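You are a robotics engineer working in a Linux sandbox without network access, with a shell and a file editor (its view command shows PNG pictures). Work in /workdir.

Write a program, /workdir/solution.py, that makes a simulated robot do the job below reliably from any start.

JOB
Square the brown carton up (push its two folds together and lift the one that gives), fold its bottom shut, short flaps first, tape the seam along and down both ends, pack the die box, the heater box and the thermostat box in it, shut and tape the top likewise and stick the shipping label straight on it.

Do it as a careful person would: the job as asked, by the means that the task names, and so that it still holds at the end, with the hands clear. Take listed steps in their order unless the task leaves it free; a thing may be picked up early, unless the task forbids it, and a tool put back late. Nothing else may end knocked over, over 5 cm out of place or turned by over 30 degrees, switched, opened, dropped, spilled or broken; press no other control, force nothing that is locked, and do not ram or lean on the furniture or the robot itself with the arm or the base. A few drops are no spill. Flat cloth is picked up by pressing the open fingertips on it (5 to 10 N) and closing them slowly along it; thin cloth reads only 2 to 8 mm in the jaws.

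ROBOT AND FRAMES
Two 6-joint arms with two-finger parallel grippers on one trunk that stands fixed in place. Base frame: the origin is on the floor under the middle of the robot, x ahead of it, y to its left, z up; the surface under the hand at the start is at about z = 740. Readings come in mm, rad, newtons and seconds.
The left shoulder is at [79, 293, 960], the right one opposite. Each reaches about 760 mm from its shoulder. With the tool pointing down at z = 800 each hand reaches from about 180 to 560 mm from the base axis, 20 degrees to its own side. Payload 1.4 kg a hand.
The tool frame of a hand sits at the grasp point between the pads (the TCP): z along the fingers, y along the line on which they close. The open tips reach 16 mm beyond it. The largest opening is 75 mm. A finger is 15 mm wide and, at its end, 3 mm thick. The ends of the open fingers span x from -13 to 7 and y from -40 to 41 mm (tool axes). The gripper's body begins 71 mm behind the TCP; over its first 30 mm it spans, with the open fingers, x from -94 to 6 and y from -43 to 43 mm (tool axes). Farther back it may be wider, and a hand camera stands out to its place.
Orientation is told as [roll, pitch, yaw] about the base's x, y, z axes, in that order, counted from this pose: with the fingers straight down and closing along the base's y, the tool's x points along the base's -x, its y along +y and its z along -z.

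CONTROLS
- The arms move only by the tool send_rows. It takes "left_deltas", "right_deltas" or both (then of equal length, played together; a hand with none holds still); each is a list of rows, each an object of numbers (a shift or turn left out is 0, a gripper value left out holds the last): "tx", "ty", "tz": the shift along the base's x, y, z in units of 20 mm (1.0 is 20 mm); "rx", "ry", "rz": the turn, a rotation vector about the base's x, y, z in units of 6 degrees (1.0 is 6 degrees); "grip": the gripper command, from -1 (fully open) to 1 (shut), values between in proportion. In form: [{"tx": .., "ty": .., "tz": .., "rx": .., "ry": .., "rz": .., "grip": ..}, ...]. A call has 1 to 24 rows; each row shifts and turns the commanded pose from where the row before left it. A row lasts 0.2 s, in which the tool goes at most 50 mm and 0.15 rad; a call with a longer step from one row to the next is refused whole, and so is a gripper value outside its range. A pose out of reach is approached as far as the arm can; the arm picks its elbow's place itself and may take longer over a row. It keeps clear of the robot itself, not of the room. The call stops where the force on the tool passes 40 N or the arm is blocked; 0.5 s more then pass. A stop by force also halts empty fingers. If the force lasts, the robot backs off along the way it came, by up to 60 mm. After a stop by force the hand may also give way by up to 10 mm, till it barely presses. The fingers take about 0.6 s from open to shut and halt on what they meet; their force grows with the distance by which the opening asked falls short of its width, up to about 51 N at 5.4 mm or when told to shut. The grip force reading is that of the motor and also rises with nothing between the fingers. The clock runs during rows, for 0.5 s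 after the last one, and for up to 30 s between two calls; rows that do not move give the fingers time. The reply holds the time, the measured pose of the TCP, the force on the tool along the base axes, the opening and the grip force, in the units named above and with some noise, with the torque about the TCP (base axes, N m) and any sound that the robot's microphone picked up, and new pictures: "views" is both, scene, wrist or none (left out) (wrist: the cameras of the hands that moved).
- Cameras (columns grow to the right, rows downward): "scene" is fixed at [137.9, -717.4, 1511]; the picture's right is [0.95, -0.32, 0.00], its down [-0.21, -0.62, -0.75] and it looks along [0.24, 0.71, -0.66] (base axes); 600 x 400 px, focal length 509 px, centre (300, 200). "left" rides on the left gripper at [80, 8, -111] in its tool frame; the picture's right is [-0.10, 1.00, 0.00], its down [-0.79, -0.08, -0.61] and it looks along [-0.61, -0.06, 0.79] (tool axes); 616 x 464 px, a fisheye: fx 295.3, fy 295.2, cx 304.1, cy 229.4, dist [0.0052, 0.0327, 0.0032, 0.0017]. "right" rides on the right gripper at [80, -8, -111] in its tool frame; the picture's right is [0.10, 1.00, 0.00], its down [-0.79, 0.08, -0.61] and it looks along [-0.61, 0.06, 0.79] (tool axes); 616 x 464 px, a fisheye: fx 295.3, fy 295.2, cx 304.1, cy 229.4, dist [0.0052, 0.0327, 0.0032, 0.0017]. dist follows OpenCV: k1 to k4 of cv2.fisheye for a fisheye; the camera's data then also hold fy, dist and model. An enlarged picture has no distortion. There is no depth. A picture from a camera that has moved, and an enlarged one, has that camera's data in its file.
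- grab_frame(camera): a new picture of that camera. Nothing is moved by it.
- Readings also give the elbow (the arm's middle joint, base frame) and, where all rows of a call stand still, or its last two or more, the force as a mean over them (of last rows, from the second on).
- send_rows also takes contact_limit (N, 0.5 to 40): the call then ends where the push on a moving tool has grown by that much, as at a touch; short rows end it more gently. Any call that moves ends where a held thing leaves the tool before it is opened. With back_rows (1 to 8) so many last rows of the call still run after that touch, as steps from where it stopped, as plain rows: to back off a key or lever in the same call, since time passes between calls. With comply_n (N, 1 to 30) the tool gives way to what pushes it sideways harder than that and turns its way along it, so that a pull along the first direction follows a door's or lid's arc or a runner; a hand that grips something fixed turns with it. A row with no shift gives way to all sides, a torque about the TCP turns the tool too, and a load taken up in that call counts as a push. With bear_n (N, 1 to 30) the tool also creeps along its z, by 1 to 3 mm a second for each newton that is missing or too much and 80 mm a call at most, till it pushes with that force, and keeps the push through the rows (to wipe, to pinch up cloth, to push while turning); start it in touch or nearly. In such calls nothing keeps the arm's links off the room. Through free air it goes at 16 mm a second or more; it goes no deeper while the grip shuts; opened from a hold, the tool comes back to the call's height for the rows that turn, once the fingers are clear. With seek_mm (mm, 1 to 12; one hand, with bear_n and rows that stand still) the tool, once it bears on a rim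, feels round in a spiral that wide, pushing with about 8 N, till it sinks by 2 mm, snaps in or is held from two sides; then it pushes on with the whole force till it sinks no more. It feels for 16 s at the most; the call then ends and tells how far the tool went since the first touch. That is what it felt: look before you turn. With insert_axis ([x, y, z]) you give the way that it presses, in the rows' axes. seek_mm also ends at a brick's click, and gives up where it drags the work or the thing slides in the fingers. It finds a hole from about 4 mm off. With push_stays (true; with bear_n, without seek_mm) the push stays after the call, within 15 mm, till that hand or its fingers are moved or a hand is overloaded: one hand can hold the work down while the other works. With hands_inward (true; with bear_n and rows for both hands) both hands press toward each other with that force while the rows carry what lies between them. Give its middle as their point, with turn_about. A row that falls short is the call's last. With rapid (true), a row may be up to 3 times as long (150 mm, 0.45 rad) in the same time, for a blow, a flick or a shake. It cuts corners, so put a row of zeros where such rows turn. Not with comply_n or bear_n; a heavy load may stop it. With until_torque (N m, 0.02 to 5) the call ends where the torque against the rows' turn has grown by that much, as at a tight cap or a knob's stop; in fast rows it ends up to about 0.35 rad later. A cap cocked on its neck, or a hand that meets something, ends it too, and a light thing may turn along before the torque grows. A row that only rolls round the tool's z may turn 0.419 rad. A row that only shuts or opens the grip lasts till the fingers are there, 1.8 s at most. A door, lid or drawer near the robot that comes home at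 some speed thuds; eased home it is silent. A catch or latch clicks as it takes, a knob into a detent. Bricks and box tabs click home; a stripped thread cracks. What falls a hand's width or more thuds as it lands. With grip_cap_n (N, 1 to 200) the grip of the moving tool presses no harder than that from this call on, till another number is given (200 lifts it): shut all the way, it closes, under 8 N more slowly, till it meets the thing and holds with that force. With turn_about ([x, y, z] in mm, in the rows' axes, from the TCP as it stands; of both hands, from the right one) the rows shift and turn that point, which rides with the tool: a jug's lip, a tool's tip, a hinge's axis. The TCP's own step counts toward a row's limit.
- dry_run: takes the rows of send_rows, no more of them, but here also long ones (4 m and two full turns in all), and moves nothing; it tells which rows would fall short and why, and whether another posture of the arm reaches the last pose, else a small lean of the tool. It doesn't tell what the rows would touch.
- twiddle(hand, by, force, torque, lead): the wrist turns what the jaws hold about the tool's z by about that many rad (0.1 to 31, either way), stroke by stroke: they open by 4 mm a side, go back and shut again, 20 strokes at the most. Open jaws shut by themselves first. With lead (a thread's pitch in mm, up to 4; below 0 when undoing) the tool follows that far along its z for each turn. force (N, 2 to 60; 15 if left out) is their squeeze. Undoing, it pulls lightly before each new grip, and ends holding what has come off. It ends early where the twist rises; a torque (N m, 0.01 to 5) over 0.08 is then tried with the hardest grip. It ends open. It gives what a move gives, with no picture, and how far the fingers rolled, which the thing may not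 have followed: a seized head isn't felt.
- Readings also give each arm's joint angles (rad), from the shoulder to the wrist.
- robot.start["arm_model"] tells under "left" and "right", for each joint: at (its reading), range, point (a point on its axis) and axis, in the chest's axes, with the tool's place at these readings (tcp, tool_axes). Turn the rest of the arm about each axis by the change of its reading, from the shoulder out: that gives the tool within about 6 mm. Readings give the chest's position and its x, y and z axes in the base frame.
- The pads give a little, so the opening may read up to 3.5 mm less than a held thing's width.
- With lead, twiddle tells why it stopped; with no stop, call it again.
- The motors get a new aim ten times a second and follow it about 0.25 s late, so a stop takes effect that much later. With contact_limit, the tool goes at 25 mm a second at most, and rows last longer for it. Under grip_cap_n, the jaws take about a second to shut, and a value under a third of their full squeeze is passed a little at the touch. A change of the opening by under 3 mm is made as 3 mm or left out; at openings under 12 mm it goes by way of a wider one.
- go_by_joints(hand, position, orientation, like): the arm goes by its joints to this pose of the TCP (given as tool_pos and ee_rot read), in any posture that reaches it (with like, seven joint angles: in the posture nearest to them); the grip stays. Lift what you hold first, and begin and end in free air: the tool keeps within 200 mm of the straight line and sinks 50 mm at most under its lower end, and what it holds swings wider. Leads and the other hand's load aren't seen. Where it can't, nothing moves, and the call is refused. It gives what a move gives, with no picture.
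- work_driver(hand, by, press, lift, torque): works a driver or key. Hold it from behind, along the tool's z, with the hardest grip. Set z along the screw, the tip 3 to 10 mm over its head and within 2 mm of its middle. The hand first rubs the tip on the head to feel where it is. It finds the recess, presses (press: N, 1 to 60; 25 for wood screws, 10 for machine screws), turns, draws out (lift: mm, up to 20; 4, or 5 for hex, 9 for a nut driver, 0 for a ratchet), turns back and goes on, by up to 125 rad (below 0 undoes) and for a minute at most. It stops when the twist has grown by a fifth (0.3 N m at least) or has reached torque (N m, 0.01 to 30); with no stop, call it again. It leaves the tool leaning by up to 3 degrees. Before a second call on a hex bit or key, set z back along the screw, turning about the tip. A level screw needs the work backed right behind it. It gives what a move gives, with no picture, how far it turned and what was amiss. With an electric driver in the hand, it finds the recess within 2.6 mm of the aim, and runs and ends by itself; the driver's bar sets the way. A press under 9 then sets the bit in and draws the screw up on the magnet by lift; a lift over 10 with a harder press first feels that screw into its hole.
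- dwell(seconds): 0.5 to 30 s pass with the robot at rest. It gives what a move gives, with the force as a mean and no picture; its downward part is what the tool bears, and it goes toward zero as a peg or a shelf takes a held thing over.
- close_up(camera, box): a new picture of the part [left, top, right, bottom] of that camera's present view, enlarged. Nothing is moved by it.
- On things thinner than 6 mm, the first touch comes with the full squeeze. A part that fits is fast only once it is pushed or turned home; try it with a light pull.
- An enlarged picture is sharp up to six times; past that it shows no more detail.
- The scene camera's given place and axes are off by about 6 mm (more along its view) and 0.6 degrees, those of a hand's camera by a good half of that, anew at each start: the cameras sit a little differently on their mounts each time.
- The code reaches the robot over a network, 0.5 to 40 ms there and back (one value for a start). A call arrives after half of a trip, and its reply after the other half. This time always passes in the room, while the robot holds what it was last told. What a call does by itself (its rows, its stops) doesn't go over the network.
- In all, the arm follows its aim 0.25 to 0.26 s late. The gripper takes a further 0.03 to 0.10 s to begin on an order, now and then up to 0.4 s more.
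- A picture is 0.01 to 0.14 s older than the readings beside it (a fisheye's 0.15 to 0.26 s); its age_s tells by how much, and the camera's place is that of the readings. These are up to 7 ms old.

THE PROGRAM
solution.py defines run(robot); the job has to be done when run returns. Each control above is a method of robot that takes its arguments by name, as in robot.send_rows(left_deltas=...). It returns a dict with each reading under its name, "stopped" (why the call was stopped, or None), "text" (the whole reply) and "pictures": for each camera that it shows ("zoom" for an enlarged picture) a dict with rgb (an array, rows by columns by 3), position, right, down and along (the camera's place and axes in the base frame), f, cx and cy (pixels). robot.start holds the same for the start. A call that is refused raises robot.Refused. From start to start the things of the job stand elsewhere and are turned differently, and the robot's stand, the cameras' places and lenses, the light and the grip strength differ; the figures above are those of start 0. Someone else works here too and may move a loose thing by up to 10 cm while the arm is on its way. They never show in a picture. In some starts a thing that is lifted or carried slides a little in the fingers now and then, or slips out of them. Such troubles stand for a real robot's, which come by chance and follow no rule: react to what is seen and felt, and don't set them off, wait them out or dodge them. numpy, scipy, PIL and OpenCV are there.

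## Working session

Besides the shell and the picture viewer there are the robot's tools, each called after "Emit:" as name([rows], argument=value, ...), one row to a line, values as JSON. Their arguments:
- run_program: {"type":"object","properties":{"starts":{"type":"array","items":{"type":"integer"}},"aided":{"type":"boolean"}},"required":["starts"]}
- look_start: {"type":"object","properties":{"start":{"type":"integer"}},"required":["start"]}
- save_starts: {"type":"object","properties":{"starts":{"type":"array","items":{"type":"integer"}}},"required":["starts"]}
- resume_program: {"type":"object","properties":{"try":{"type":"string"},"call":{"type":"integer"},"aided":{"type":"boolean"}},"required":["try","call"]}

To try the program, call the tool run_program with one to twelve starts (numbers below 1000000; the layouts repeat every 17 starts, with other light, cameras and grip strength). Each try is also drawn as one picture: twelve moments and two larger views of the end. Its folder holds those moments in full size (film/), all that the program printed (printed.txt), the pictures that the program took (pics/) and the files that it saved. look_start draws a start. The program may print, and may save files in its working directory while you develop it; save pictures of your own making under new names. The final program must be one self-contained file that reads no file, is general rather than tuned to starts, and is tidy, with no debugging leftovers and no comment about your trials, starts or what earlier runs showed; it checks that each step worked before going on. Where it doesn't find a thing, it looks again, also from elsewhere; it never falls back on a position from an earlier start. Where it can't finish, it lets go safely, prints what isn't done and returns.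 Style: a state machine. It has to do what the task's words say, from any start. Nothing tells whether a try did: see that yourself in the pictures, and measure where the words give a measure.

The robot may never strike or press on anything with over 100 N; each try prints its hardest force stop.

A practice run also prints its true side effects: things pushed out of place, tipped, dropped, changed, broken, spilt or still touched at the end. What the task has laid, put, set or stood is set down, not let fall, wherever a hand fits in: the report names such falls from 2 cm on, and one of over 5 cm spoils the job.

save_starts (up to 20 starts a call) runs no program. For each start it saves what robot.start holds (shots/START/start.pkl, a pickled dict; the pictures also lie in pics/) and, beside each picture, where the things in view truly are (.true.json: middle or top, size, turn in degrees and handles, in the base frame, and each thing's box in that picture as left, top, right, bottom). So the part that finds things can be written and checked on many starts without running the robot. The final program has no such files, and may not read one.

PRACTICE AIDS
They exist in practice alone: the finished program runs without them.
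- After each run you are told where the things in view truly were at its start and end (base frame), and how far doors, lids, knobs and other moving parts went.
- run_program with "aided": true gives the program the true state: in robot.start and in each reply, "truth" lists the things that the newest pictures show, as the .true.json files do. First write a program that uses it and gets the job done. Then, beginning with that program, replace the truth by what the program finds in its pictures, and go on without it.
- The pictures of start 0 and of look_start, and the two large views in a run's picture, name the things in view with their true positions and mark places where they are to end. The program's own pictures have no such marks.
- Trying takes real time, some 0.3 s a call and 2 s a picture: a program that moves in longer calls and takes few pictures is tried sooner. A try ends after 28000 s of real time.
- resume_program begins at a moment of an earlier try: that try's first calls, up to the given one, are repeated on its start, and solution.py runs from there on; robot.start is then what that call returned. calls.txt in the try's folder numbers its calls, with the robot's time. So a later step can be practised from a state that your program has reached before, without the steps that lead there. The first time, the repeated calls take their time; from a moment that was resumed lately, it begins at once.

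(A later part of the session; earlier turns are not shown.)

```bash
cd /workdir; tail -30 runs/028_start7/solution.py; for f in 15 17 18 19 20; do echo "#### e$f"; cat dev/e$f.py; done
```

```text
    if (P0-b.where('left'))@u<336: raise Trouble('over')
    b.move(left=[Goal(push=(F-4)*u*k/4+dn) for k in (1,2,3,4)], right=[Goal(P0,push=-F*u*k/4) for k in (1.5,2,3,4)],speed=50); b.show('push')
    H = P0-140*(cosd(2)*u+sind(2)*EZ)
    for a,F in ((8,16),(15,16),(25,12),(40,4),(55,2),(70,2),(85,2),(top,2)):
        P = H+140*(cosd(a)*u+sind(a)*EZ); d=unit(P-L)
        b.move(left=Goal(R=rot(v,-max(28,a-60))@R0,push=max(0,F-4)*d+dn), right=Goal(P,rot(v,25+min(a,40)*0.3)@R0,push=-F*d),speed=60)
        if a in (8,15,25,55,85,top): b.show(f'a{a} chord {norm(b.where("right")-b.where("left")):.1f}'); cstate(b,cam='scene',walls=True)
        if a==25 and b.T['left wall']['now']<10: raise Trouble('flat')
    return C,u,v,H,L
def chuck(a,x0,be=-30):
    return frame(cosd(be)*a-sind(be)*x0,x=cosd(be)*x0+sind(be)*a)
HEEL=(-7,0,16)
def opened(b,S): pass
def over(b,S):
    H,L,u,v=[S[k] for k in 'H L u v'.split()]
    C,u,v,yaw=carton(b); R0=rz(yaw+90)@DOWN
    P=b.where('right'); K=P+3*EZ-3*u   # the corner
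    def tip(K,t,s=18):
        R=rot(v,t)@R0; n=rot(v,t-17)@u; d=rot(v,t-17)@(-EZ)
        return Goal(K+s*d+2*n,R)
    b.move(right=[tip(K,20,8),tip(K,0,14),tip(K-4*EZ,-25,20)],speed=40); b.show('rolled'); cstate(b,'rolled',cam='scene',walls=True)
    H=K-144*EZ
    b.move(left=[Goal(L-10*u+10*EZ),Goal(L-90*u+90*EZ),Goal(L-160*u+150*EZ)],speed=80); cstate(b,'left off',cam='scene',walls=True)
    for a in (105,120,135,148):
        b.move(right=tip(H+140*(cosd(a)*u+sind(a)*EZ),-25,20),speed=60); b.show(); cstate(b,f'a{a}',cam='scene',walls=True)
    b.move(right=[tip(H+144*(cosd(a)*u+sind(a)*EZ),-25,20) for a in (135,120,105,90,75)],speed=60); cstate(b,f'back',cam='scene',walls=True)
    b.move(right=Goal(H+60*u+190*EZ)); cstate(b,'free',cam='scene',walls=True)
    b.call('dwell',seconds=10); cstate(b,'later',cam='scene',walls=True)
def run(robot): stages(robot,opened,over)
RESUME = 'gASVHDEAAAAAAAB9lCiMAW6USyWMAVSUfZQojAxicm93biBjYXJ0b26UfZQojARuYW1llIwMYnJvd24gY2FydG9ulIwGY2VudHJllF2UKEdAeFAAAAAAAEfAW8AAAAAAAEdAhzgAAAAAAGWMBHNpemWUXZQoR0BpAAAAAAAAR0BZQAAAAAAAR0AQAAAAAAAAZYwDeWF3lEfAVQAAAAAAAIwEdGlsdJRLAYwKZm9vdF90b3BfepRdlChHQIcgAAAAAABHQIdYAAAAAABldYwHZGllIGJveJR9lChoBowHZGllIGJveJRoCF2UKEdAc1AAAAAAAEdAW8AAAAAAAEdAh8AAAAAAAGVoCl2UKEdAW4AAAAAAAEdASgAAAAAAAEdARAAAAAAAAGVoDEfAAAAAAAAAAGgNSwBoDl2UKEdAhyAAAAAAAEdAiGAAAAAAAGV1jAZpbnNpZGWUfZQoaAaME2Jyb3duIGNhcnRvbiBpbnNpZGWUjAN0b3CUXZQoR0B1kAAAAAAAR8BdQAAAAAAAR0CJeAAAAAAAZWgKXZQoR0BngAAAAAAAR0BgAAAAAAAAZWgMR8BVAAAAAAAAdYwKaGVhdGVyIGJveJR9lChoBowKaGVhdGVyIGJveJRoCF2UKEdAbsAAAAAAAEdAawAAAAAAAEdAh7AAAAAAAGVoCl2UKEdAXMAAAAAAAEdARwAAAAAAAEdAQgAAAAAAAGVoDEfAWAAAAAAAAGgNSwBoDl2UKEdAhyAAAAAAAEdAiEAAAAAAAGV1jA50aGVybW9zdGF0IGJveJR9lChoBowOdGhlcm1vc3RhdCBib3iUaAhdlChHQHbwAAAAAABHQG2AAAAAAABHQIe4AAAAAABlaApdlChHQE8AAAAAAABHQEcAAAAAAABHQEMAAAAAAABlaAxHwF9AAAAAAABoDUsAaA5dlChHQIcgAAAAAABHQIhQAAAAAABldYwOc2hpcHBpbmcgbGFiZWyUfZQoaAaMDnNoaXBwaW5nIGxhYmVslGgIXZQoR0B+0AAAAAAAR0BoQAAAAAAAR0CJeAAAAAAAZWgKXZQoR0BTAAAAAAAAR0BcgAAAAAAARwAAAAAAAAAAZWgMR8BcgAAAAAAAaA1LAGgOXZQoR0CJcAAAAAAAR0CJgAAAAAAAZXWMDGxhYmVsIGZlZWRlcpR9lCiMBG5hbWWUjAxsYWJlbCBmZWVkZXKUjAZjZW50cmWUXZQoR0CAKAAAAAAAR0BnAAAAAAAAR0CISAAAAAAAZYwEc2l6ZZRdlChHQF4AAAAAAABHQF2AAAAAAABHQFLAAAAAAABljAN5YXeUR8BcgAAAAAAAjAR0aWx0lEsAjApmb290X3RvcF96lF2UKEdAhyAAAAAAAEdAiXgAAAAAAGV1jBBsZWZ0IGJvdHRvbSBmbGFwlH2UKGgGjB1icm93biBjYXJ0b24gbGVmdCBib3R0b20gZmxhcJRoCF2UKEdAcoAAAAAAAEfAMgAAAAA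AAEdAiYgAAAAAAGWMB2hhbmRsZXOUXZRdlChHQHDQAAAAAABHwDUAAAAAAABHQIo4AAAAAABlYYwFbW92ZXOUjAV0dXJuc5SMBGF4aXOUXZQoRwAAAAAAAAAARz+EeuFHrhR7Rz/wAAAAAAAAZYwFcGl2b3SUXZQoR0B0sAAAAAAAR8AsAAAAAAAAR0CJiAAAAAAAZYwDbm93lEcAAAAAAAAAAIwJc2h1dF9vcGVulF2UKEdAVoAAAAAAAEcAAAAAAAAAAGV1jBFmcm9udCBib3R0b20gZmxhcJR9lChoBoweYnJvd24gY2FydG9uIGZyb250IGJvdHRvbSBmbGFwlGgIXZQoR0By8AAAAAAAR8BeQAAAAAAAR0CHQAAAAAAAZWg+XZRdlChHQHEAAAAAAABHwFcAAAAAAABHQIdAAAAAAABlYWhBjAV0dXJuc5RoQ12UKEe/vCj1wo9cKUc/764UeuFHrkc/hHrhR64Ue2VoRV2UKEdAdTAAAAAAAEfAXUAAAAAAAEdAh0AAAAAAAGVoR0cAAAAAAAAAAGhIXZQoR0BWgAAAAAAARwAAAAAAAAAAZXWMCWxlZnQgd2FsbJR9lChoBowWYnJvd24gY2FydG9uIGxlZnQgd2FsbJRoCF2UKEdAd6AAAAAAAEfAIgAAAAAAAEdAiYAAAAAAAGVoQYwFdHVybnOUaENdlChHv++uFHrhR65Hv7wo9cKPXClHP4R64UeuFHtlaEVdlChHQHegAAAAAABHwCQAAAAAAABHQIuwAAAAAABlaEdHQFbGZmZmZmZoSF2UKEdAVoAAAAAAAEcAAAAAAAAAAGV1jBBiYWNrIGJvdHRvbSBmbGFwlH2UKGgGjB1icm93biBjYXJ0b24gYmFjayBib3R0b20gZmxhcJRoCF2UKEdAcwAAAAAAAEfAXcAAAAAAAEdAi8AAAAAAAGVoPl2UXZQoR0BxgAAAAAAAR8BjQAAAAAAAR0CLuAAAAAAAZWFoQYwFdHVybnOUaENdlChHP7wo9cKPXClHv++uFHrhR65Hv4R64UeuFHtlaEVdlChHQHUwAAAAAABHwFzAAAAAAABHQIu4AAAAAABlaEdHAAAAAAAAAABoSF2UKEdAVoAAAAAAAEcAAAAAAAAAAGV1jAliYWNrIHdhbGyUfZQoaAaMFmJyb3duIGNhcnRvbiBiYWNrIHdhbGyUaAhdlChHQHhQAAAAAABHwFtAAAAAAABHQIu4AAAAAABlaEGMBXR1cm5zlGhDXZQoR7/vrhR64UeuR7+8KPXCj1wpRz+EeuFHrhR7ZWhFXZQoR0B5EAAAAAAAR8BqIAAAAAAAR0CLoAAAAAAAZWhHR0BWOZmZmZmaaEhdlChHQFaAAAAAAABHAAAAAAAAAABldYwNbGVmdCB0b3AgZmxhcJR9lChoBowaYnJvd24gY2FydG9uIGxlZnQgdG9wIGZsYXCUaAhdlChHQHzAAAAAAABHAAAAAAAAAABHQImAAAAAAABlaD5dlF2UKEdAfnAAAAAAAEdACAAAAAAAAEdAiYAAAAAAAGVhaEGMBXR1cm5zlGhDXZQoRwAAAAAAAAAAR7+EeuFHrhR7R7/wAAAAAAAAZWhFXZQoR0B6gAAAAAAAR8AQAAAAAAAAR0CJgAAAAAAAZWhHRwAAAAAAAAAAaEhdlChHQFaAAAAAAABHAAAAAAAAAABldYwOZnJvbnQgdG9wIGZsYXCUfZQoaAaMG2Jyb3duIGNhcnRvbiBmcm9udCB0b3AgZmxhcJRoCF2UKEdAfbAAAAAAAEfAWUAAAAAAAEdAhzgAAAAAAGVoPl2UXZQoR0B/YAAAAAAAR8BYgAAAAAAAR0CHOAAAAAAAZWFoQYwFdHVybnOUaENdlChHP7wo9cKPXClHv++uFHrhR65Hv4R64UeuFHtlaEVdlChHQHtwAAAAAABHwFpAAAAAAABHQIc4AAAAAABlaEdHP7mZmZmZmZpoSF2UKEdAVoAAAAAAAEcAAAAAAAAAAGV1jA1iYWNrIHRvcCBmbGFwlH2UKIwEbmFtZZSMGmJyb3duIGNhcnRvbiBiYWNrIHRvcCBmbGFwlIwGY2VudHJllF2UKEdAflAAAAAAAEfAZ0AAAAAAAEdAisgAAAAAAGWMB2hhbmRsZXOUXZRdlChHQIAAAAAAAABHwGbgAAAAAABHQIrIAAAAAABlYYwFbW92ZXOUjAV0dXJuc5SMBGF4aXOUXZQoR7++uFHrhR64Rz/vrhR64UeuR7+UeuFHrhR7ZYwFcGl2b3SUXZQoR0B8IAAAAAAAR8BnwAAAAAAAR0CK0AAAAAAAZYwDbm93lEeAAAAAAAAAAIwJc2h1dF9vcGVulF2UKEdAVoAAAAAAAEcAAAAAAAAAAGV1jAdsZWF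mbGV0lH2UKIwEbmFtZZRolIwGY2VudHJllF2UKEdAhRgAAAAAAEfAY+AAAAAAAEdAi0gAAAAAAGWMBHNpemWUXZQoR0B6QAAAAAAAR0BoIAAAAAAAR0BwkAAAAAAAZYwDeWF3lEfAU0AAAAAAAIwEdGlsdJRLAIwKZm9vdF90b3BfepRdlChHQIcgAAAAAABHQI9oAAAAAABldYwMcmVkIHRhcGUgZ3VulH2UKGiEjAxyZWQgdGFwZSBndW6UaIZdlChHQHggAAAAAABHwH9QAAAAAABHQIgIAAAAAABljARzaXpllF2UKEdAczAAAAAAAEdAX0AAAAAAAEdATQAAAAAAAGWMA3lhd5RHQCgAAAAAAACMBHRpbHSUSwCMCmZvb3RfdG9wX3qUXZQoR0CHIAAAAAAAR0CI8AAAAAAAZWiIXZRdlChHQHKwAAAAAABHwIDQAAAAAABHQIgIAAAAAABlYXWMEXJpZ2h0IGJvdHRvbSBmbGFwlH2UKGgGjB5icm93biBjYXJ0b24gcmlnaHQgYm90dG9tIGZsYXCUaAhdlChHQHPwAAAAAABHwGugAAAAAABHQIl4AAAAAABlaD5dlF2UKEdAcjAAAAAAAEfAbAAAAAAAAEdAiMAAAAAAAGVhaEGMBXR1cm5zlGhDXZQoRwAAAAAAAAAAR7+EeuFHrhR7R7/wAAAAAAAAZWhFXZQoR0B2IAAAAAAAR8BrIAAAAAAAR0CJcAAAAAAAZWhHR4AAAAAAAAAAaEhdlChHQFaAAAAAAABHAAAAAAAAAABldYwKcmlnaHQgd2FsbJR9lChoBowXYnJvd24gY2FydG9uIHJpZ2h0IHdhbGyUaAhdlChHQHkAAAAAAABHwGpgAAAAAABHQIlwAAAAAABlaEGMBXR1cm5zlGhDXZQoR7/vrhR64UeuR7+8KPXCj1wpRz+EeuFHrhR7ZWhFXZQoR0B5AAAAAAAAR8BqQAAAAAAAR0CHQAAAAAAAZWhHR0BWxmZmZmZmaEhdlChHQFaAAAAAAABHAAAAAAAAAABldYwOcmlnaHQgdG9wIGZsYXCUfZQoaAaMG2Jyb3duIGNhcnRvbiByaWdodCB0b3AgZmxhcJRoCF2UKEdAfiAAAAAAAEfAaUAAAAAAAEdAiXAAAAAAAGVoPl2UXZQoR0B/0AAAAAAAR8Bo4AAAAAAAR0CJcAAAAAAAZWFoQYwFdHVybnOUaENdlChHAAAAAAAAAABHP4R64UeuFHtHP/AAAAAAAABlaEVdlChHQHvwAAAAAABHwGnAAAAAAABHQIlwAAAAAABlaEdHAAAAAAAAAABoSF2UKEdAVoAAAAAAAEcAAAAAAAAAAGV1dYwGbmV3ZXN0lF2UKGgFaBFoF2gdaCNoKWhVaLZoO2hvaGdorGi+aF1oS2h5ZYwDbm93lH2UKIwHc3RvcHBlZJROjAR0ZXh0lFhKAwAAY2xvY2s6IDM1LjYKbGVmdF90b29sX3BvczogWzM3NS4wLCAtMS4wLCA3NTMuMV0KbGVmdF9lZV9yb3Q6IFstMC41MTcsIDAuMDE5LCAwLjA5M10KbGVmdF9jb250YWN0X2ZvcmNlOiBbMS40LCAxLjEsIDEwLjBdCmxlZnRfZnRfdG9ycXVlOiBbMC4wMywgLTAuMDQsIDAuMF0KbGVmdF9maW5nZXJfZ2FwOiAwLjAKbGVmdF9ncmlwcGVyX2ZvcmNlOiA0MC4zCmxlZnRfam9pbnQgYW5nbGVzOiBbMC41NDYsIDAuODA2LCAwLjAsIDEuNzc1LCAwLjI1LCAxLjE1MiwgMC43MDldCmxlZnRfZWxib3c6IFsyNDAuMiwgMTkwLjksIDExNDMuMF0KcmlnaHRfdG9vbF9wb3M6IFszOTcuMSwgLTIxOC4wLCA4OTcuOV0KcmlnaHRfZWVfcm90OiBbMC42NDEsIC0wLjAwNywgMC4wOTFdCnJpZ2h0X2NvbnRhY3RfZm9yY2U6IFszLjQsIC0xLjksIDAuNl0KcmlnaHRfZnRfdG9ycXVlOiBbLTAuMSwgMC4wMywgMC4wOF0KcmlnaHRfZmluZ2VyX2dhcDogMC4wCnJpZ2h0X2dyaXBwZXJfZm9yY2U6IDQ1LjkKcmlnaHRfam9pbnQgYW5nbGVzOiBbLTAuMDMzLCAwLjU0MywgMC4wLCAxLjU5MywgMS4wOTEsIDAuOTM1LCAtMC4xNTRdCnJpZ2h0X2VsYm93OiBbMjE2LjAsIC0zMDQuOSwgMTE4Ni4wXQpsZWZ0IGpvaW50cyBhbGxvdyBhIHR1cm4gYWJvdXQgdGhlIHRvb2wncyB6IG9mOiBbMi43OTMsIC0xLjIyMl0KcmlnaHQgam9pbnRzIGFsbG93IGEgdHVybiBhYm91dCB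0aGUgdG9vbCdzIHogb2Y6IFsyLjI2OSwgLTEuOTJdCmNoZXN0IHBvc2l0aW9uOiBbLTAuMiwgLTAuMSwgOTYwLjFdCmNoZXN0IGF4ZXM6IFtbMS4wLCAwLjAsIDAuMDAwMl0sIFswLjAsIDEuMCwgMC4wXSwgWy0wLjAwMDIsIDAuMCwgMS4wXV2UjAVjbG9ja5RHQEHMzMzMzM2MDWxlZnRfdG9vbF9wb3OUXZQoR0B3cAAAAAAAR7/wAAAAAAAAR0CHiMzMzMzNZYwLbGVmdF9lZV9yb3SUXZQoR7/gi0OVgQYlRz+TdLxqfvnbRz+3ztkWhysCZYwSbGVmdF9jb250YWN0X2ZvcmNllF2UKEc/9mZmZmZmZkc/8ZmZmZmZmkdAJAAAAAAAAGWMDmxlZnRfZnRfdG9ycXVllF2UKEc/nrhR64UeuEe/pHrhR64Ue0cAAAAAAAAAAGWMD2xlZnRfZmluZ2VyX2dhcJRHAAAAAAAAAACMEmxlZnRfZ3JpcHBlcl9mb3JjZZRHQEQmZmZmZmaMEWxlZnRfam9pbnQgYW5nbGVzlF2UKEc/4XjU/fO2Rkc/6crAgxJumEcAAAAAAAAAAEc//GZmZmZmZkc/0AAAAAAAAEc/8m6XjU/fO0c/5rAgxJul42WMCmxlZnRfZWxib3eUXZQoR0BuBmZmZmZmR0Bn3MzMzMzNR0CR3AAAAAAAZYwOcmlnaHRfdG9vbF9wb3OUXZQoR0B40ZmZmZmaR8BrQAAAAAAAR0CMDzMzMzMzZYwMcmlnaHRfZWVfcm90lF2UKEc/5IMSbpeNUEe/fKwIMSbpeUc/t0vGp++dsmWME3JpZ2h0X2NvbnRhY3RfZm9yY2WUXZQoR0ALMzMzMzMzR7/+ZmZmZmZmRz/jMzMzMzMzZYwPcmlnaHRfZnRfdG9ycXVllF2UKEe/uZmZmZmZmkc/nrhR64UeuEc/tHrhR64Ue2WMEHJpZ2h0X2Zpbmdlcl9nYXCURwAAAAAAAAAAjBNyaWdodF9ncmlwcGVyX2ZvcmNllEdARvMzMzMzM4wScmlnaHRfam9pbnQgYW5nbGVzlF2UKEe/oOVgQYk3TEc/4WBBiTdLx0cAAAAAAAAAAEc/+XztkWhysEc/8XS8an7520c/7euFHrhR7Ee/w7ZFocrAg2WMC3JpZ2h0X2VsYm93lF2UKEdAawAAAAAAAEfAcw5mZmZmZkdAkogAAAAAAGWMLmxlZnQgam9pbnRzIGFsbG93IGEgdHVybiBhYm91dCB0aGUgdG9vbCdzIHogb2aUXZQoR0AGWBBiTdLyR7/zjU/fO2RaZYwvcmlnaHQgam9pbnRzIGFsbG93IGEgdHVybiBhYm91dCB0aGUgdG9vbCdzIHogb2aUXZQoR0ACJul41P30R7/+uFHrhR64ZYwOY2hlc3QgcG9zaXRpb26UXZQoR7/JmZmZmZmaR7+5mZmZmZmaR0COAMzMzMzNZYwKY2hlc3QgYXhlc5RdlChdlChHP/AAAAAAAABHAAAAAAAAAABHPyo24uscQy1lXZQoRwAAAAAAAAAARz/wAAAAAAAARwAAAAAAAAAAZV2UKEe/Kjbi6xxDLUcAAAAAAAAAAEc/8AAAAAAAAGVljAV0cnV0aJRdlCh9lCiMBG5hbWWUjAxicm93biBjYXJ0b26UjAZjZW50cmWUXZQoR0B4UAAAAAAAR8BbwAAAAAAAR0CHOAAAAAAAZYwEc2l6ZZRdlChHQGkAAAAAAABHQFlAAAAAAABHQBAAAAAAAABljAN5YXeUR8BVAAAAAAAAjAR0aWx0lEsBjApmb290X3RvcF96lF2UKEdAhygAAAAAAEdAh1AAAAAAAGV1fZQoaPmMB2RpZSBib3iUaPtdlChHQHNQAAAAAABHQFvAAAAAAABHQIfAAAAAAABlaP1dlChHQFuAAAAAAABHQEoAAAAAAABHQEQAAAAAAABlaP9HwAAAAAAAAABqAAEAAEsAagEBAABdlChHQIcgAAAAAABHQIhgAAAAAABldX2UKGj5jBNicm93biBjYXJ0b24gaW5zaWRllIwDdG9wlF2UKEdAdZAAAAAAAEfAXUAAAAAAAEdAiXgAAAAAAGVo/V2UKEdAZ4AAAAAAAEdAYAAAAAAAAGVo/0fAVQAAAAAAAHV9lCho+YwKaGVhdGVyIGJveJRo+12UKEdAbsAAAAAAAEdAawAAAAAAAEdAh7AAAAAAAGVo/V2UKEdAXMAAAAAAAEdARwAAAAAAAEdAQgAAAAAAAGVo/0fAWAAAAAAAAGoAAQAASwBqAQEAAF2UKEdAhyAAAAAAAEdAiEAAAAAAAGV1fZQoaPmMDnRoZXJtb3N0YXQgYm94lGj7XZQoR0B28AAAAAAAR0BtgAAAAAA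AR0CHuAAAAAAAZWj9XZQoR0BPAAAAAAAAR0BHAAAAAAAAR0BDAAAAAAAAZWj/R8BfQAAAAAAAagABAABLAGoBAQAAXZQoR0CHIAAAAAAAR0CIUAAAAAAAZXV9lCho+YwOc2hpcHBpbmcgbGFiZWyUaPtdlChHQH7QAAAAAABHQGhAAAAAAABHQIl4AAAAAABlaP1dlChHQFMAAAAAAABHQFyAAAAAAABHAAAAAAAAAABlaP9HwFyAAAAAAABqAAEAAEsAagEBAABdlChHQIlwAAAAAABHQImAAAAAAABldX2UKGj5jBZicm93biBjYXJ0b24gbGVmdCB3YWxslGj7XZQoR0B3oAAAAAAAR8AiAAAAAAAAR0CJgAAAAAAAZYwFbW92ZXOUjAV0dXJuc5SMBGF4aXOUXZQoR7/vrhR64UeuR7+8KPXCj1wpRwAAAAAAAAAAZYwFcGl2b3SUXZQoR0B3oAAAAAAAR8AkAAAAAAAAR0CLsAAAAAAAZYwDbm93lEdAVsZmZmZmZowJc2h1dF9vcGVulF2UKEdAVoAAAAAAAEcAAAAAAAAAAGV1fZQoaPmMF2Jyb3duIGNhcnRvbiByaWdodCB3YWxslGj7XZQoR0B5AAAAAAAAR8BqYAAAAAAAR0CJcAAAAAAAZWofAQAAjAV0dXJuc5RqIQEAAF2UKEe/764UeuFHrke/vCj1wo9cKUcAAAAAAAAAAGVqIwEAAF2UKEdAeQAAAAAAAEfAakAAAAAAAEdAh0AAAAAAAGVqJQEAAEdAVsZmZmZmZmomAQAAXZQoR0BWgAAAAAAARwAAAAAAAAAAZXV9lCho+YwdYnJvd24gY2FydG9uIGxlZnQgYm90dG9tIGZsYXCUaPtdlChHQHKAAAAAAABHwDIAAAAAAABHQImIAAAAAABljAdoYW5kbGVzlF2UXZQoR0Bw0AAAAAAAR8A1AAAAAAAAR0CKOAAAAAAAZWFqHwEAAIwFdHVybnOUaiEBAABdlChHAAAAAAAAAABHP4R64UeuFHtHP/AAAAAAAABlaiMBAABdlChHQHSwAAAAAABHwCwAAAAAAABHQImIAAAAAABlaiUBAABHAAAAAAAAAABqJgEAAF2UKEdAVoAAAAAAAEcAAAAAAAAAAGV1fZQoaPmMGmJyb3duIGNhcnRvbiBsZWZ0IHRvcCBmbGFwlGj7XZQoR0B8wAAAAAAARwAAAAAAAAAAR0CJgAAAAAAAZWoyAQAAXZRdlChHQH5wAAAAAABHQAgAAAAAAABHQImAAAAAAABlYWofAQAAjAV0dXJuc5RqIQEAAF2UKEcAAAAAAAAAAEe/hHrhR64Ue0e/8AAAAAAAAGVqIwEAAF2UKEdAeoAAAAAAAEfAEAAAAAAAAEdAiYAAAAAAAGVqJQEAAEcAAAAAAAAAAGomAQAAXZQoR0BWgAAAAAAARwAAAAAAAAAAZXV9lCho+YwWYnJvd24gY2FydG9uIGJhY2sgd2FsbJRo+12UKEdAeFAAAAAAAEfAW4AAAAAAAEdAi7gAAAAAAGVqHwEAAIwFdHVybnOUaiEBAABdlChHv++uFHrhR65Hv7wo9cKPXClHAAAAAAAAAABlaiMBAABdlChHQHkAAAAAAABHwGogAAAAAABHQIugAAAAAABlaiUBAABHQFY5mZmZmZpqJgEAAF2UKEdAVoAAAAAAAEcAAAAAAAAAAGV1fZQoaPmMHmJyb3duIGNhcnRvbiByaWdodCBib3R0b20gZmxhcJRo+12UKEdAc+AAAAAAAEfAa6AAAAAAAEdAiXgAAAAAAGVqMgEAAF2UXZQoR0ByMAAAAAAAR8BsAAAAAAAAR0CIwAAAAAAAZWFqHwEAAIwFdHVybnOUaiEBAABdlChHAAAAAAAAAABHv4R64UeuFHtHv/AAAAAAAABlaiMBAABdlChHQHYgAAAAAABHwGsgAAAAAABHQIlwAAAAAABlaiUBAABHgAAAAAAAAABqJgEAAF2UKEdAVoAAAAAAAEcAAAAAAAAAAGV1fZQoaPmMG2Jyb3duIGNhcnRvbiByaWdodCB0b3AgZmxhcJRo+12UKEdAfiAAAAAAAEfAaUAAAAAAAEdAiXAAAAAAAGVqMgEAAF2UXZQoR0B/0AAAAAAAR8Bo4AAAAAAAR0CJcAAAAAAAZWFqHwEAAIwFdHVybnOUaiEBAABdlChHAAAAAAAAAABHP4R64UeuFHtHP/AAAAAAAABlaiMBAABdlChHQHvwAAAAAABHwGnAAAAAAABHQIlwAAAAAABlaiUBAABHAAAAAAAAAABqJgEAAF2UKEdAVoAAAAAAAEcAAAAAAAAAAGV1fZQoaPmMHWJyb3duIGNhcnRvbiBiYWNrIGJvdHRvbSBmbGFwlGj7XZQoR0B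zAAAAAAAAR8BdwAAAAAAAR0CLwAAAAAAAZWoyAQAAXZRdlChHQHGAAAAAAABHwGNAAAAAAABHQIu4AAAAAABlYWofAQAAjAV0dXJuc5RqIQEAAF2UKEc/vCj1wo9cKUe/764UeuFHrke/hHrhR64Ue2VqIwEAAF2UKEdAdTAAAAAAAEfAXMAAAAAAAEdAi7gAAAAAAGVqJQEAAEcAAAAAAAAAAGomAQAAXZQoR0BWgAAAAAAARwAAAAAAAAAAZXV9lCho+YweYnJvd24gY2FydG9uIGZyb250IGJvdHRvbSBmbGFwlGj7XZQoR0By8AAAAAAAR8BeQAAAAAAAR0CHQAAAAAAAZWoyAQAAXZRdlChHQHEAAAAAAABHwFcAAAAAAABHQIdAAAAAAABlYWofAQAAjAV0dXJuc5RqIQEAAF2UKEe/vCj1wo9cKUc/764UeuFHrkc/hHrhR64Ue2VqIwEAAF2UKEdAdSAAAAAAAEfAXUAAAAAAAEdAh0AAAAAAAGVqJQEAAEcAAAAAAAAAAGomAQAAXZQoR0BWgAAAAAAARwAAAAAAAAAAZXV9lCho+YwbYnJvd24gY2FydG9uIGZyb250IHRvcCBmbGFwlGj7XZQoR0B9sAAAAAAAR8BZQAAAAAAAR0CHOAAAAAAAZWoyAQAAXZRdlChHQH9gAAAAAABHwFiAAAAAAABHQIc4AAAAAABlYWofAQAAjAV0dXJuc5RqIQEAAF2UKEc/vCj1wo9cKUe/764UeuFHrke/hHrhR64Ue2VqIwEAAF2UKEdAe3AAAAAAAEfAWkAAAAAAAEdAhzgAAAAAAGVqJQEAAEc/uZmZmZmZmmomAQAAXZQoR0BWgAAAAAAARwAAAAAAAAAAZXVldYwEYXJtc5R9lCiMBGxlZnSUfZQojAJhdJSMFm51bXB5Ll9jb3JlLm11bHRpYXJyYXmUjAxfcmVjb25zdHJ1Y3SUk5SMBW51bXB5lIwHbmRhcnJheZSTlEsAhZRDAWKUh5RSlChLAUsGhZRqfgEAAIwFZHR5cGWUk5SMAmY4lImIh5RSlChLA4wBPJROTk5K/////0r/////SwB0lGKJQzDG3LWEfNDXPy5zuiwmNtc/gzRj0XT29z/L8+DurF30Pz1hiQeUTfk/fxMKEXAI1z+UdJRijAVyYW5nZZRqfQEAAGqAAQAASwCFlGqCAQAAh5RSlChLAUsGSwKGlGqKAQAAiUNgQ/8EFyuqBMBIG0esxScIQBcOhGQBk/i/J4Oj5NV5AEAAUps4ud+hP5CIKZFEbwhAFw6EZAGT+L8XDoRkAZP4PwBSmzi536E/X3tmSYDaCEAng6Pk1XkAwCeDo+TVeQBAlHSUYowGcG9pbnRzlGp9AQAAaoABAABLAIWUaoIBAACHlFKUKEsBSwZLA4aUaooBAACJQ5AzMzMzM/NNQGZmZmZmvnJAmpmZmZm5jEAAAAAAAKBTQJmZmZmZSXJAzczMzMwAjkCamZmZmblkQJmZmZmZKXBAmpmZmZnbkkAAAAAAAAh5QAAAAAAA4GRAAAAAAACqkkBmZmZmZl57QM3MzMzMDGNAMzMzMzODkUAAAAAAABh5QAAAAAAA4GRAzczMzMz0kECUdJRijARheGVzlGp9AQAAaoABAABLAIWUaoIBAACHlFKUKEsBSwZLA4aUaooBAACJQ5AAAAAAAAAAAAAAAAAAAAAAAAAAAAAA8L+dFnFDjUPXP9MJVj6gz+0/AAAAAAAAAACdFnFDjUPXP9MJVj6gz+0/AAAAAAAAAACdFnFDjUPXP9MJVj6gz+0/AAAAAAAAAAASC+DzXM/tP2EWS8BYQ9e/Snl6wGr/gD//wGaEy8GHv23uViY9Q3y/oKID+ED/7z+UdJRijAN0Y3CUan0BAABqgAEAAEsAhZRqggEAAIeUUpQoSwFLA4WUaooBAACJQxgAAAAAAHB2QAAAAAAAEGVAmpmZmZnNjUCUdJRijAR0b29slGp9AQAAaoABAABLAIWUaoIBAACHlFKUKEsBSwNLA4aUaooBAACJQ0jCcfvZ2/7vv3EsDqB3mIg/yQaYxFi9hz8PfxV9jsKIPxMQjRU1/+8/pnKJqskufD8HRbh9b5GHv8Smsh+7wHw//S3+dEH/77+UdJRijARiYXNllGp9AQAAaoABAABLAIWUaoIBAACHlFKUKEsBSwOFlGqKAQAAiUMYMzMzMzPzTUBmZmZmZr5yQJqZmZmZuYxAlHSUYowDbGFnlH2UKEsBan0BAABqgAEAAEsAhZRqggEAAIeUUpQoSwFLBoWUaooBAACJQzD0hXFxBrlgP61Gfw9LuJU/R3pJFywskD+tQKeA/quWP+A769ZAwY8/rH8CmwyHiz+UdJRiSv////9qfQEAAGqAAQA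ASwCFlGqCAQAAh5RSlChLAUsGhZRqigEAAIlDMJRI3I216Hi/V0r9i5mOob9I5o3Q30eTv4gnQUTxwZS/I68gxWgel78ToDK74M6Iv5R0lGJ1jARzaWRllGp9AQAAaoABAABLAIWUaoIBAACHlFKUKEsBSwaFlGqKAQAAiUMwAAAAAAAA8L+wvVvwAda5PwAAAAAAAPA/AAAAAAAA8L8AAAAAAADwv2y0XpceT+Q/lHSUYowBcZRqfQEAAGqAAQAASwCFlGqCAQAAh5RSlChLAUsGhZRqigEAAIlDMPqrCgyIkuE/zeIkeNEM6j/owq/KK2/8P9GKBdYII8w/aHFdN+iC8j/qEJVO05nmP5R0lGKMBHNlbnSUan0BAABqgAEAAEsAhZRqggEAAIeUUpQoSwFLA4WUaooBAACJQxgMqOfg6rZ2QEAFzYAcHi9AI1rIEuKshkCUdJRian0BAABqgAEAAEsAhZRqggEAAIeUUpQoSwFLA0sDhpRqigEAAIlDSIwCueI/0e+/5JMawKMdu78Z6cuzFQ6KP4ryAapO3rm/GyTxy8Sy7D/do3IuhZDbv3/w6wAAhKE/LXFg9U99278NJAenheDsv5R0lGKGlIwGZWZmb3J0lGp9AQAAaoABAABLAIWUaoIBAACHlFKUKEsBSwaFlGqKAQAAiUMwAAAAAAAAAABys99ckoyiP5jjchcF5pM/qq2PoOCmnj9e7GTfNdqwP8V5P+Ckjo+/lHSUYowEbG9hZJROdYwFcmlnaHSUfZQoanoBAABqfQEAAGqAAQAASwCFlGqCAQAAh5RSlChLAUsGhZRqigEAAIlDMD7QCgxZ3eg/DRr6J7hY0z/U1LK1vkj3P3xETIkk+vU/z9ptF5pr+T+ZDTLJyFnoP5R0lGJqjwEAAGp9AQAAaoABAABLAIWUaoIBAACHlFKUKEsBSwZLAoaUaooBAACJQ2BD/wQXK6oEwEgbR6zFJwhAFw6EZAGT+L8ng6Pk1XkAQABSmzi536E/kIgpkURvCEAXDoRkAZP4vxcOhGQBk/g/AFKbOLnfoT9fe2ZJgNoIQCeDo+TVeQDAJ4Oj5NV5AECUdJRiapYBAABqfQEAAGqAAQAASwCFlGqCAQAAh5RSlChLAUsGSwOGlGqKAQAAiUOQMzMzMzPzTUCamZmZmcFywJqZmZmZuYxAZ2ZmZmaGUkCamZmZmeFxwM3MzMzMAI5AZ2ZmZmZGYEAAAAAAAOBswGZmZmZm8JJAzMzMzMxcc0AzMzMzMzNLwGZmZmZmJpNAAAAAAAAodUCamZmZmRk6wAAAAAAAAJJAmZmZmZlxc0AAAAAAAABLwDMzMzMzcZFAlHSUYmqdAQAAan0BAABqgAEAAEsAhZRqggEAAIeUUpQoSwFLBksDhpRqigEAAIlDkAAAAAAAAAAAAAAAAAAAAAAAAAAAAADwP9cwB0irb+a/Rki5gijR5j8AAAAAAAAAANcwB0irb+a/Rki5gijR5j8AAAAAAAAAANcwB0irb+a/Rki5gijR5j8AAAAAAAAAAAiRYhTW0Oa/HGbjOVpv5r+pWSu694CFv1GWlwgBlZQ/mAZAsBGHdr+ISo+cOP7vv5R0lGJqpAEAAGp9AQAAaoABAABLAIWUaoIBAACHlFKUKEsBSwOFlGqKAQAAiUMYMzMzMzPbcEAzMzMzM7NLwAAAAAAAxI5AlHSUYmqrAQAAan0BAABqgAEAAEsAhZRqggEAAIeUUpQoSwFLA0sDhpRqigEAAIlDSC5kHvhS/e+/S9NFovgrkL8z/4aIlpOUP/iVWb2rSZC/eEWjEtf+7z9MH5Qwn312v8A4aiwcfJS/5H81BuPKd791y3DxOP7vv5R0lGJqsgEAAGp9AQAAaoABAABLAIWUaoIBAACHlFKUKEsBSwOFlGqKAQAAiUMYMzMzMzPzTUCamZmZmcFywJqZmZmZuYxAlHSUYmq5AQAAfZQoSwFqfQEAAGqAAQAASwCFlGqCAQAAh5RSlChLAUsGhZRqigEAAIlDMMfZlKECBHk/4BGQPSPGmz979AUHUAiVP8Ck31pt/4k/I39ZG30Dkj95ZiYdA9OQP5R0lGJK/////2p9AQAAaoABAABLAIWUaoIBAACHlFKUKEsBSwaFlGqKAQAAiUMwrnK049Vkdr+qyAzDBPqiv+HDL3+tHJO/E+xN/MdIl7/wtWFumw+Yv7R6tpknepC/lHSUYnVqxwEAAGp9AQAAaoABAABLAIWUaoIBAACHlFKUKEsBSwaFlGqKAQAAiUMwAAAAAAAA8D8AAAAAAADwvwAAAAAAAPA/AAAAAAAA8L8AAAAAAADwvwAAAAAAAPA/lHSUYmrOAQAAan0BAABqgAEAAEsAhZRqggEAAIeUUpQoSwFLBoWUaoo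BAACJQzD4yJQuJkChvwVr4V4Ft+E/+gzP8DNT+T9vKAhmu4jxP+f0Y0eOxu0/F9R33ZdYw7+UdJRiatUBAABqfQEAAGqAAQAASwCFlGqCAQAAh5RSlChLAUsDhZRqigEAAIlDGPRZTs3d2XhAgBClZdnzacCIVFlbOE6MQJR0lGJqfQEAAGqAAQAASwCFlGqCAQAAh5RSlChLAUsDSwOGlGqKAQAAiUNI60rd85Lh77/fF7bd6320vyrDLK5TP6C/nzeQi98Ntb8U1Qe3Z9DoP6PiRI+JCOQ/YhTl2g0emr8vA+p93grkP9q34tq97ui/lHSUYoaUauMBAABqfQEAAGqAAQAASwCFlGqCAQAAh5RSlChLAUsGhZRqigEAAIlDMJ6Pp0s0mnw/D8p+gLDQcz+C0H3rPydsPwKwkN9LSGS/Fjn/Ivfth78ak2Q/DAllP5R0lGJq6gEAAE51dYwBU5R9lCiMAUiUan0BAABqgAEAAEsAhZRqggEAAIeUUpQoSwFLA4WUaooBAACJQxi9JJCLBdZ4QMYjxTVv+2nAm1Moh91Fh0CUdJRijAFMlGp9AQAAaoABAABLAIWUaoIBAACHlFKUKEsBSwOFlGqKAQAAiUMYIWVcWeh7d0DA1dN9L70gwMjW1lOrFYdAlHSUYowBdZRqfQEAAGqAAQAASwCFlGqCAQAAh5RSlChLAUsDhZRqigEAAIlDGACBwrjWT7Y/ohUYtNPg778AAAAAAAAAAJR0lGKMAXaUan0BAABqgAEAAEsAhZRqggEAAIeUUpQoSwFLA4WUaooBAACJQxiiFRi00+DvPwCBwrjWT7Y/AAAAAAAAAACUdJRidYwEbmFtZZSMBm9wZW5lZJR1Lg=='
#### e15
def stood(b,S): pass
def shorts(b,S):
    for me,other,s in (('left','right',1),('right','left',-1)):
        b.pic('scene')
        O,u,v=standing(b); print(O,u)
        H=O+47*EZ-s*101*u; n=s*u
        def g(d,z,a=None,F=0):
            return Goal(H+d*n+z*EZ,tilted(u,v,s*22,15),1,push=None if a is None else F*(cosd(a)*n-sind(a)*EZ))
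        def back(d,z,F=0): return Goal(O+47*EZ+(104+d)*n+z*EZ,tilted(u,v,-s*25,15),1,push=-F*n)
        b.move(**{me:[g(-25,110),g(-22,60)],other:[back(25,110),back(25,-14),back(4,-14)]},settle=3); b.show('ready'); cstate(b,cam='scene')
        for d,z,a,F in ((-2,60,0,2),(20,57,20,4),(41,44,45,4),(52,22,70,4),(53,2,90,4),(51,-15,90,4),(50,-30,90,4),(48,-45,90,4)):
            b.move(**{me:g(d,z,a,F),other:back(4,-14,F*cosd(a)*0.7)},speed=60); b.show(f'd{d} z{z}'); cstate(b,cam='scene')
        b.move(**{me:[g(48,20),g(30,110)],other:[back(25,-14),back(25,110)]},speed=120); cstate(b,'free',cam='scene')
def run(robot): stages(robot,stood,shorts)
#### e17
def shorts(b,S): pass
def creep(b,S):
    def flap(tag,path,secs):
        b.pic('scene')
        O,u,v=standing(b); u=rz(b.T['brown carton']['yaw'])@EX; v=np.cross(EZ,u)
        def g(s,d,z,F=0): return Goal(O+47*EZ-s*101*u+d*s*u+z*EZ,tilted(u,v,s*15,10),1,push=-F*EZ)
        def both(*ks,**kw): b.move(left=[g(1,*k) for k in ks],right=[g(-1,*k) for k in ks],**kw)
        both((45,70),(48,40),settle=3)
        both(*path,speed=70); b.show(tag); cstate(b,'down',cam='scene')
        if secs: b.call('dwell',seconds=secs); cstate(b,'held',cam='scene')
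        both((52,-10,3),(52,20,1),(45,70),speed=70); cstate(b,'free',cam='scene')
    P=[(52,10,4),(51,-15,4),(49,-30,4),(46,-47,4)]
    flap('a',P,0)
    flap('b',P,0)
    flap('c',P,25)
    b.call('dwell',seconds=20); cstate(b,'later',cam='scene')
    flap('d',P+[(36,-54,4),(28,-58,4)],0)
def run(robot): stages(robot,shorts,creep)
#### e18
def creep(b,S): pass
def swung(b,S): swing(b,(400,-110),-35)
def longs(b,S):
    for me,other,s in (('right','left',1),('left','right',-1)):
        b.pic('scene')
        O,u,v=boxpose(b); print(O,u); n=s*v
        H=O+51*EZ-72*n
        Rm=poke(b,me,[H-30*n+100*EZ,H+53*n,H+20*n+100*EZ],n,22); Ro=poke(b,other,[O+100*n+150*EZ,O+76*n+37*EZ],-n,25)
        def g(d,z,a=None,F=0):
            return Goal(H+d*n+z*EZ,Rm,1,push=None if a is None else F*(cosd(a)*n-sind(a)*EZ))
        def back(d,z,F=0): return Goal(O+47*EZ+(76+d)*n+z*EZ,Ro,1,push=-F*n)
        b.move(**{me:[g(-30,110),g(-25,60)],other:[back(30,110),back(25,-10),back(3,-10)]},settle=3); b.show('ready'); cstate(b,cam='scene')
        for d,z,a,F in ((-4,60,0,2),(8,60,15,5),(20,57,25,6),(41,44,45,6),(52,22,70,6),(53,4,90,6),(53,2,90,9)):
            b.move(**{me:g(d,z,a,F),other:back(3,-10,F*cosd(a)*0.7)},speed=60); b.show(f'd{d} z{z}'); cstate(b,cam='scene')
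        b.move(**{me:[g(50,22,70,2),g(35,50),g(20,110)],other:[back(25,-10),back(30,110)]},speed=80); cstate(b,'free',cam='scene')
def run(robot): stages(robot,creep,swung,longs)
#### e19
def longs(b,S): pass
def gunup(b,S):
    b.pic('scene'); g=b.T['red tape gun']; gstate(b); c=V(*g['centre']); G=rz(g['yaw']); S['gun0']=(c,g['yaw'])
    P=c+G@GP
    b.move(left=Goal(V(330,100,1000),rot(EY,-30)@DOWN),right=[Goal(V(360,-330,1000),rot(EY,-20)@DOWN,-0.4),Goal(P+90*EZ,G@DOWN,-0.4,point=TCP)],settle=3)
    b.move(right=Goal(P,point=TCP),speed=100,settle=2)
    b.move(right=Goal(grip=1),hold=4); b.show('grip',['right'])
    G2=rz(58); P2=c+G2@GP
    b.arm['right'].load=(4.5,DOWN.T@(V(30,0,0)-GP))
    b.move(right=[Goal(P+20*EZ,point=TCP),Goal(P2+20*EZ,G2@DOWN,point=TCP),Goal(P2,point=TCP)],speed=80,turn=25); b.show('turned',['right'])
    b.arm['right'].load=None
    b.move(right=Goal(grip=-0.4,point=TCP),hold=3)
    b.move(right=[Goal(P2+90*EZ,point=TCP),Goal(R=rz(-32)@DOWN,point=TCP),Goal(R=rz(-122)@DOWN,point=TCP)],turn=60)
    b.pic('scene'); g=b.T['red tape gun']; gstate(b); c=V(*g['centre']); G=rz(g['yaw']); P=c+G@GP; R=G@RG
    b.move(right=Goal(P-60*R[:,2],R,point=TCP),settle=3)
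    b.move(right=Goal(P,point=TCP),speed=80,settle=2)
    b.move(right=Goal(grip=1),hold=4); b.show('grip',['right']); b.pic('right')
    b.arm['right'].load=(4.5,RG.T@(V(30,0,0)-GP))
    b.move(right=Goal(P+200*EZ,point=TCP),speed=120); b.show('lift',['right']); b.pic('scene'); gstate(b)
def held(b,S):
    O,u,v=boxpose(b); T=O+53*EZ; t=-u
    R=frame(u-EZ,y=v)
    p=T-150*t+40*EZ; Rr=gunR(-EZ,t,-45)@RG
    q,m=aik('right',p-Rr@ROLLER,Rr); print('margin',m,np.degrees(q),np.degrees(b.arm['right'].q))
    b.move(right=Goal(q=q,point=ROLLER),turn=25,speed=150); b.pic('scene'); gstate(b); print(b.where('right',ROLLER),p)
    b.move(left=Goal(T+72*t+75*EZ,R,-0.75),settle=2); b.show('over')
    b.move(left=[Goal(T+72*t+40*EZ,push=-3*EZ),Goal(T+72*t+20*EZ,push=-12*EZ),Goal(T+72*t+3*EZ,push=-18*EZ)],speed=50); b.show('pressed'); cstate(b,cam='scene')
def taped(b,S):
    O,u,v=boxpose(b); T=O+53*EZ; t=-u; S['T']=T; S['t']=t
    def go(a,z,push=None,phi=-45,**kw):
        b.move(right=Goal(T+a*t+z*EZ,gunR(-EZ,t,phi)@RG,push=push,point=ROLLER),**kw)
        d=b.where('right',ROLLER)-T
        print(f'[{b.n}] want',a,z,'roller',V(d@t,d@v,d[2]),'F',b.now['right_contact_force'],'T',b.now['right_ft_torque'])
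    go(-145,-55,settle=2); look(b,T-100*t-20*EZ); gstate(b)
    go(-116,-55,4*t,speed=30,hold=3); look(b,T-100*t-20*EZ); gstate(b); cstate(b)
    go(-116,-25,4*t,speed=30); look(b,T-100*t-20*EZ); gstate(b)
    go(-116,0,4*t,speed=30)
    go(-113,9,3*t-3*EZ,speed=30)
    go(-104,12,-5*EZ,speed=30); look(b,T-100*t-20*EZ)
    go(-50,12,-6*EZ,speed=30); look(b,T-60*t-20*EZ); gstate(b); cstate(b,cam='scene'); b.pic('left'); b.pic('right')
def run(robot): stages(robot,longs,gunup,held,taped)
#### e20
def gunup(b,S): pass
def held(b,S):
    b.arm['right'].load=(3.0,RG.T@(V(30,0,0)-GP))
    O,u,v=boxpose(b); T=O+53*EZ; t=-u
    R=frame(sind(35)*u-cosd(35)*EZ,y=v)
    b.move(left=Goal(T+60*t+70*EZ,R,-0.85),settle=2); b.show('over')
    for z,F in ((38,0.5),(28,2),(18,4),(9,6),(3,7),(2,7)):
        b.move(left=Goal(T+60*t+z*EZ,push=-F*EZ),speed=50); b.show('press',['left']); cstate(b,cam='scene'); learn(b,'left')
    b.move(left=Goal(push=-12*EZ),hold=2); b.show('firm',['left']); cstate(b,cam='scene')
def taped(b,S):
    O,u,v=boxpose(b); T=O+53*EZ; t=-u; S['T']=T; S['t']=t
    p=T-160*t+40*EZ; Rr=gunR(-EZ,t,-15)@RG
    q,m=aik('right',p-Rr@ROLLER,Rr); print('margin',m)
    b.move(right=Goal(q=q,point=ROLLER),turn=25,speed=150); print(b.where('right',ROLLER),p)
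    def go(a,z,push=None,phi=-15,**kw):
        ok=b.move(right=Goal(T+a*t+z*EZ,gunR(-EZ,t,phi)@RG,push=push,point=ROLLER),**kw)
        d=b.where('right',ROLLER)-T
        print(f'[{b.n}] want',a,z,'roller',V(d@t,d@v,d[2]),'F',b.now['right_contact_force'],'T',b.now['right_ft_torque'])
        if not ok: raise Trouble('stop')
    go(-150,-50); learn(b,'right'); go(-135,-50); look(b,T-100*t-20*EZ); gstate(b)
    go(-116,-50,3*t,speed=30,hold=3); look(b,T-100*t-20*EZ); gstate(b); cstate(b)
    go(-116,-25,3*t,speed=30); look(b,T-100*t-20*EZ); gstate(b)
    go(-116,0,3*t,speed=30)
    go(-113,9,2*t-2*EZ,speed=30)
    go(-104,12,-5*EZ,speed=30); look(b,T-100*t-20*EZ)
    go(-60,12,-6*EZ,speed=30); look(b,T-80*t-20*EZ); gstate(b); cstate(b,cam='scene'); b.pic('right')
def run(robot): stages(robot,gunup,held,taped)
```

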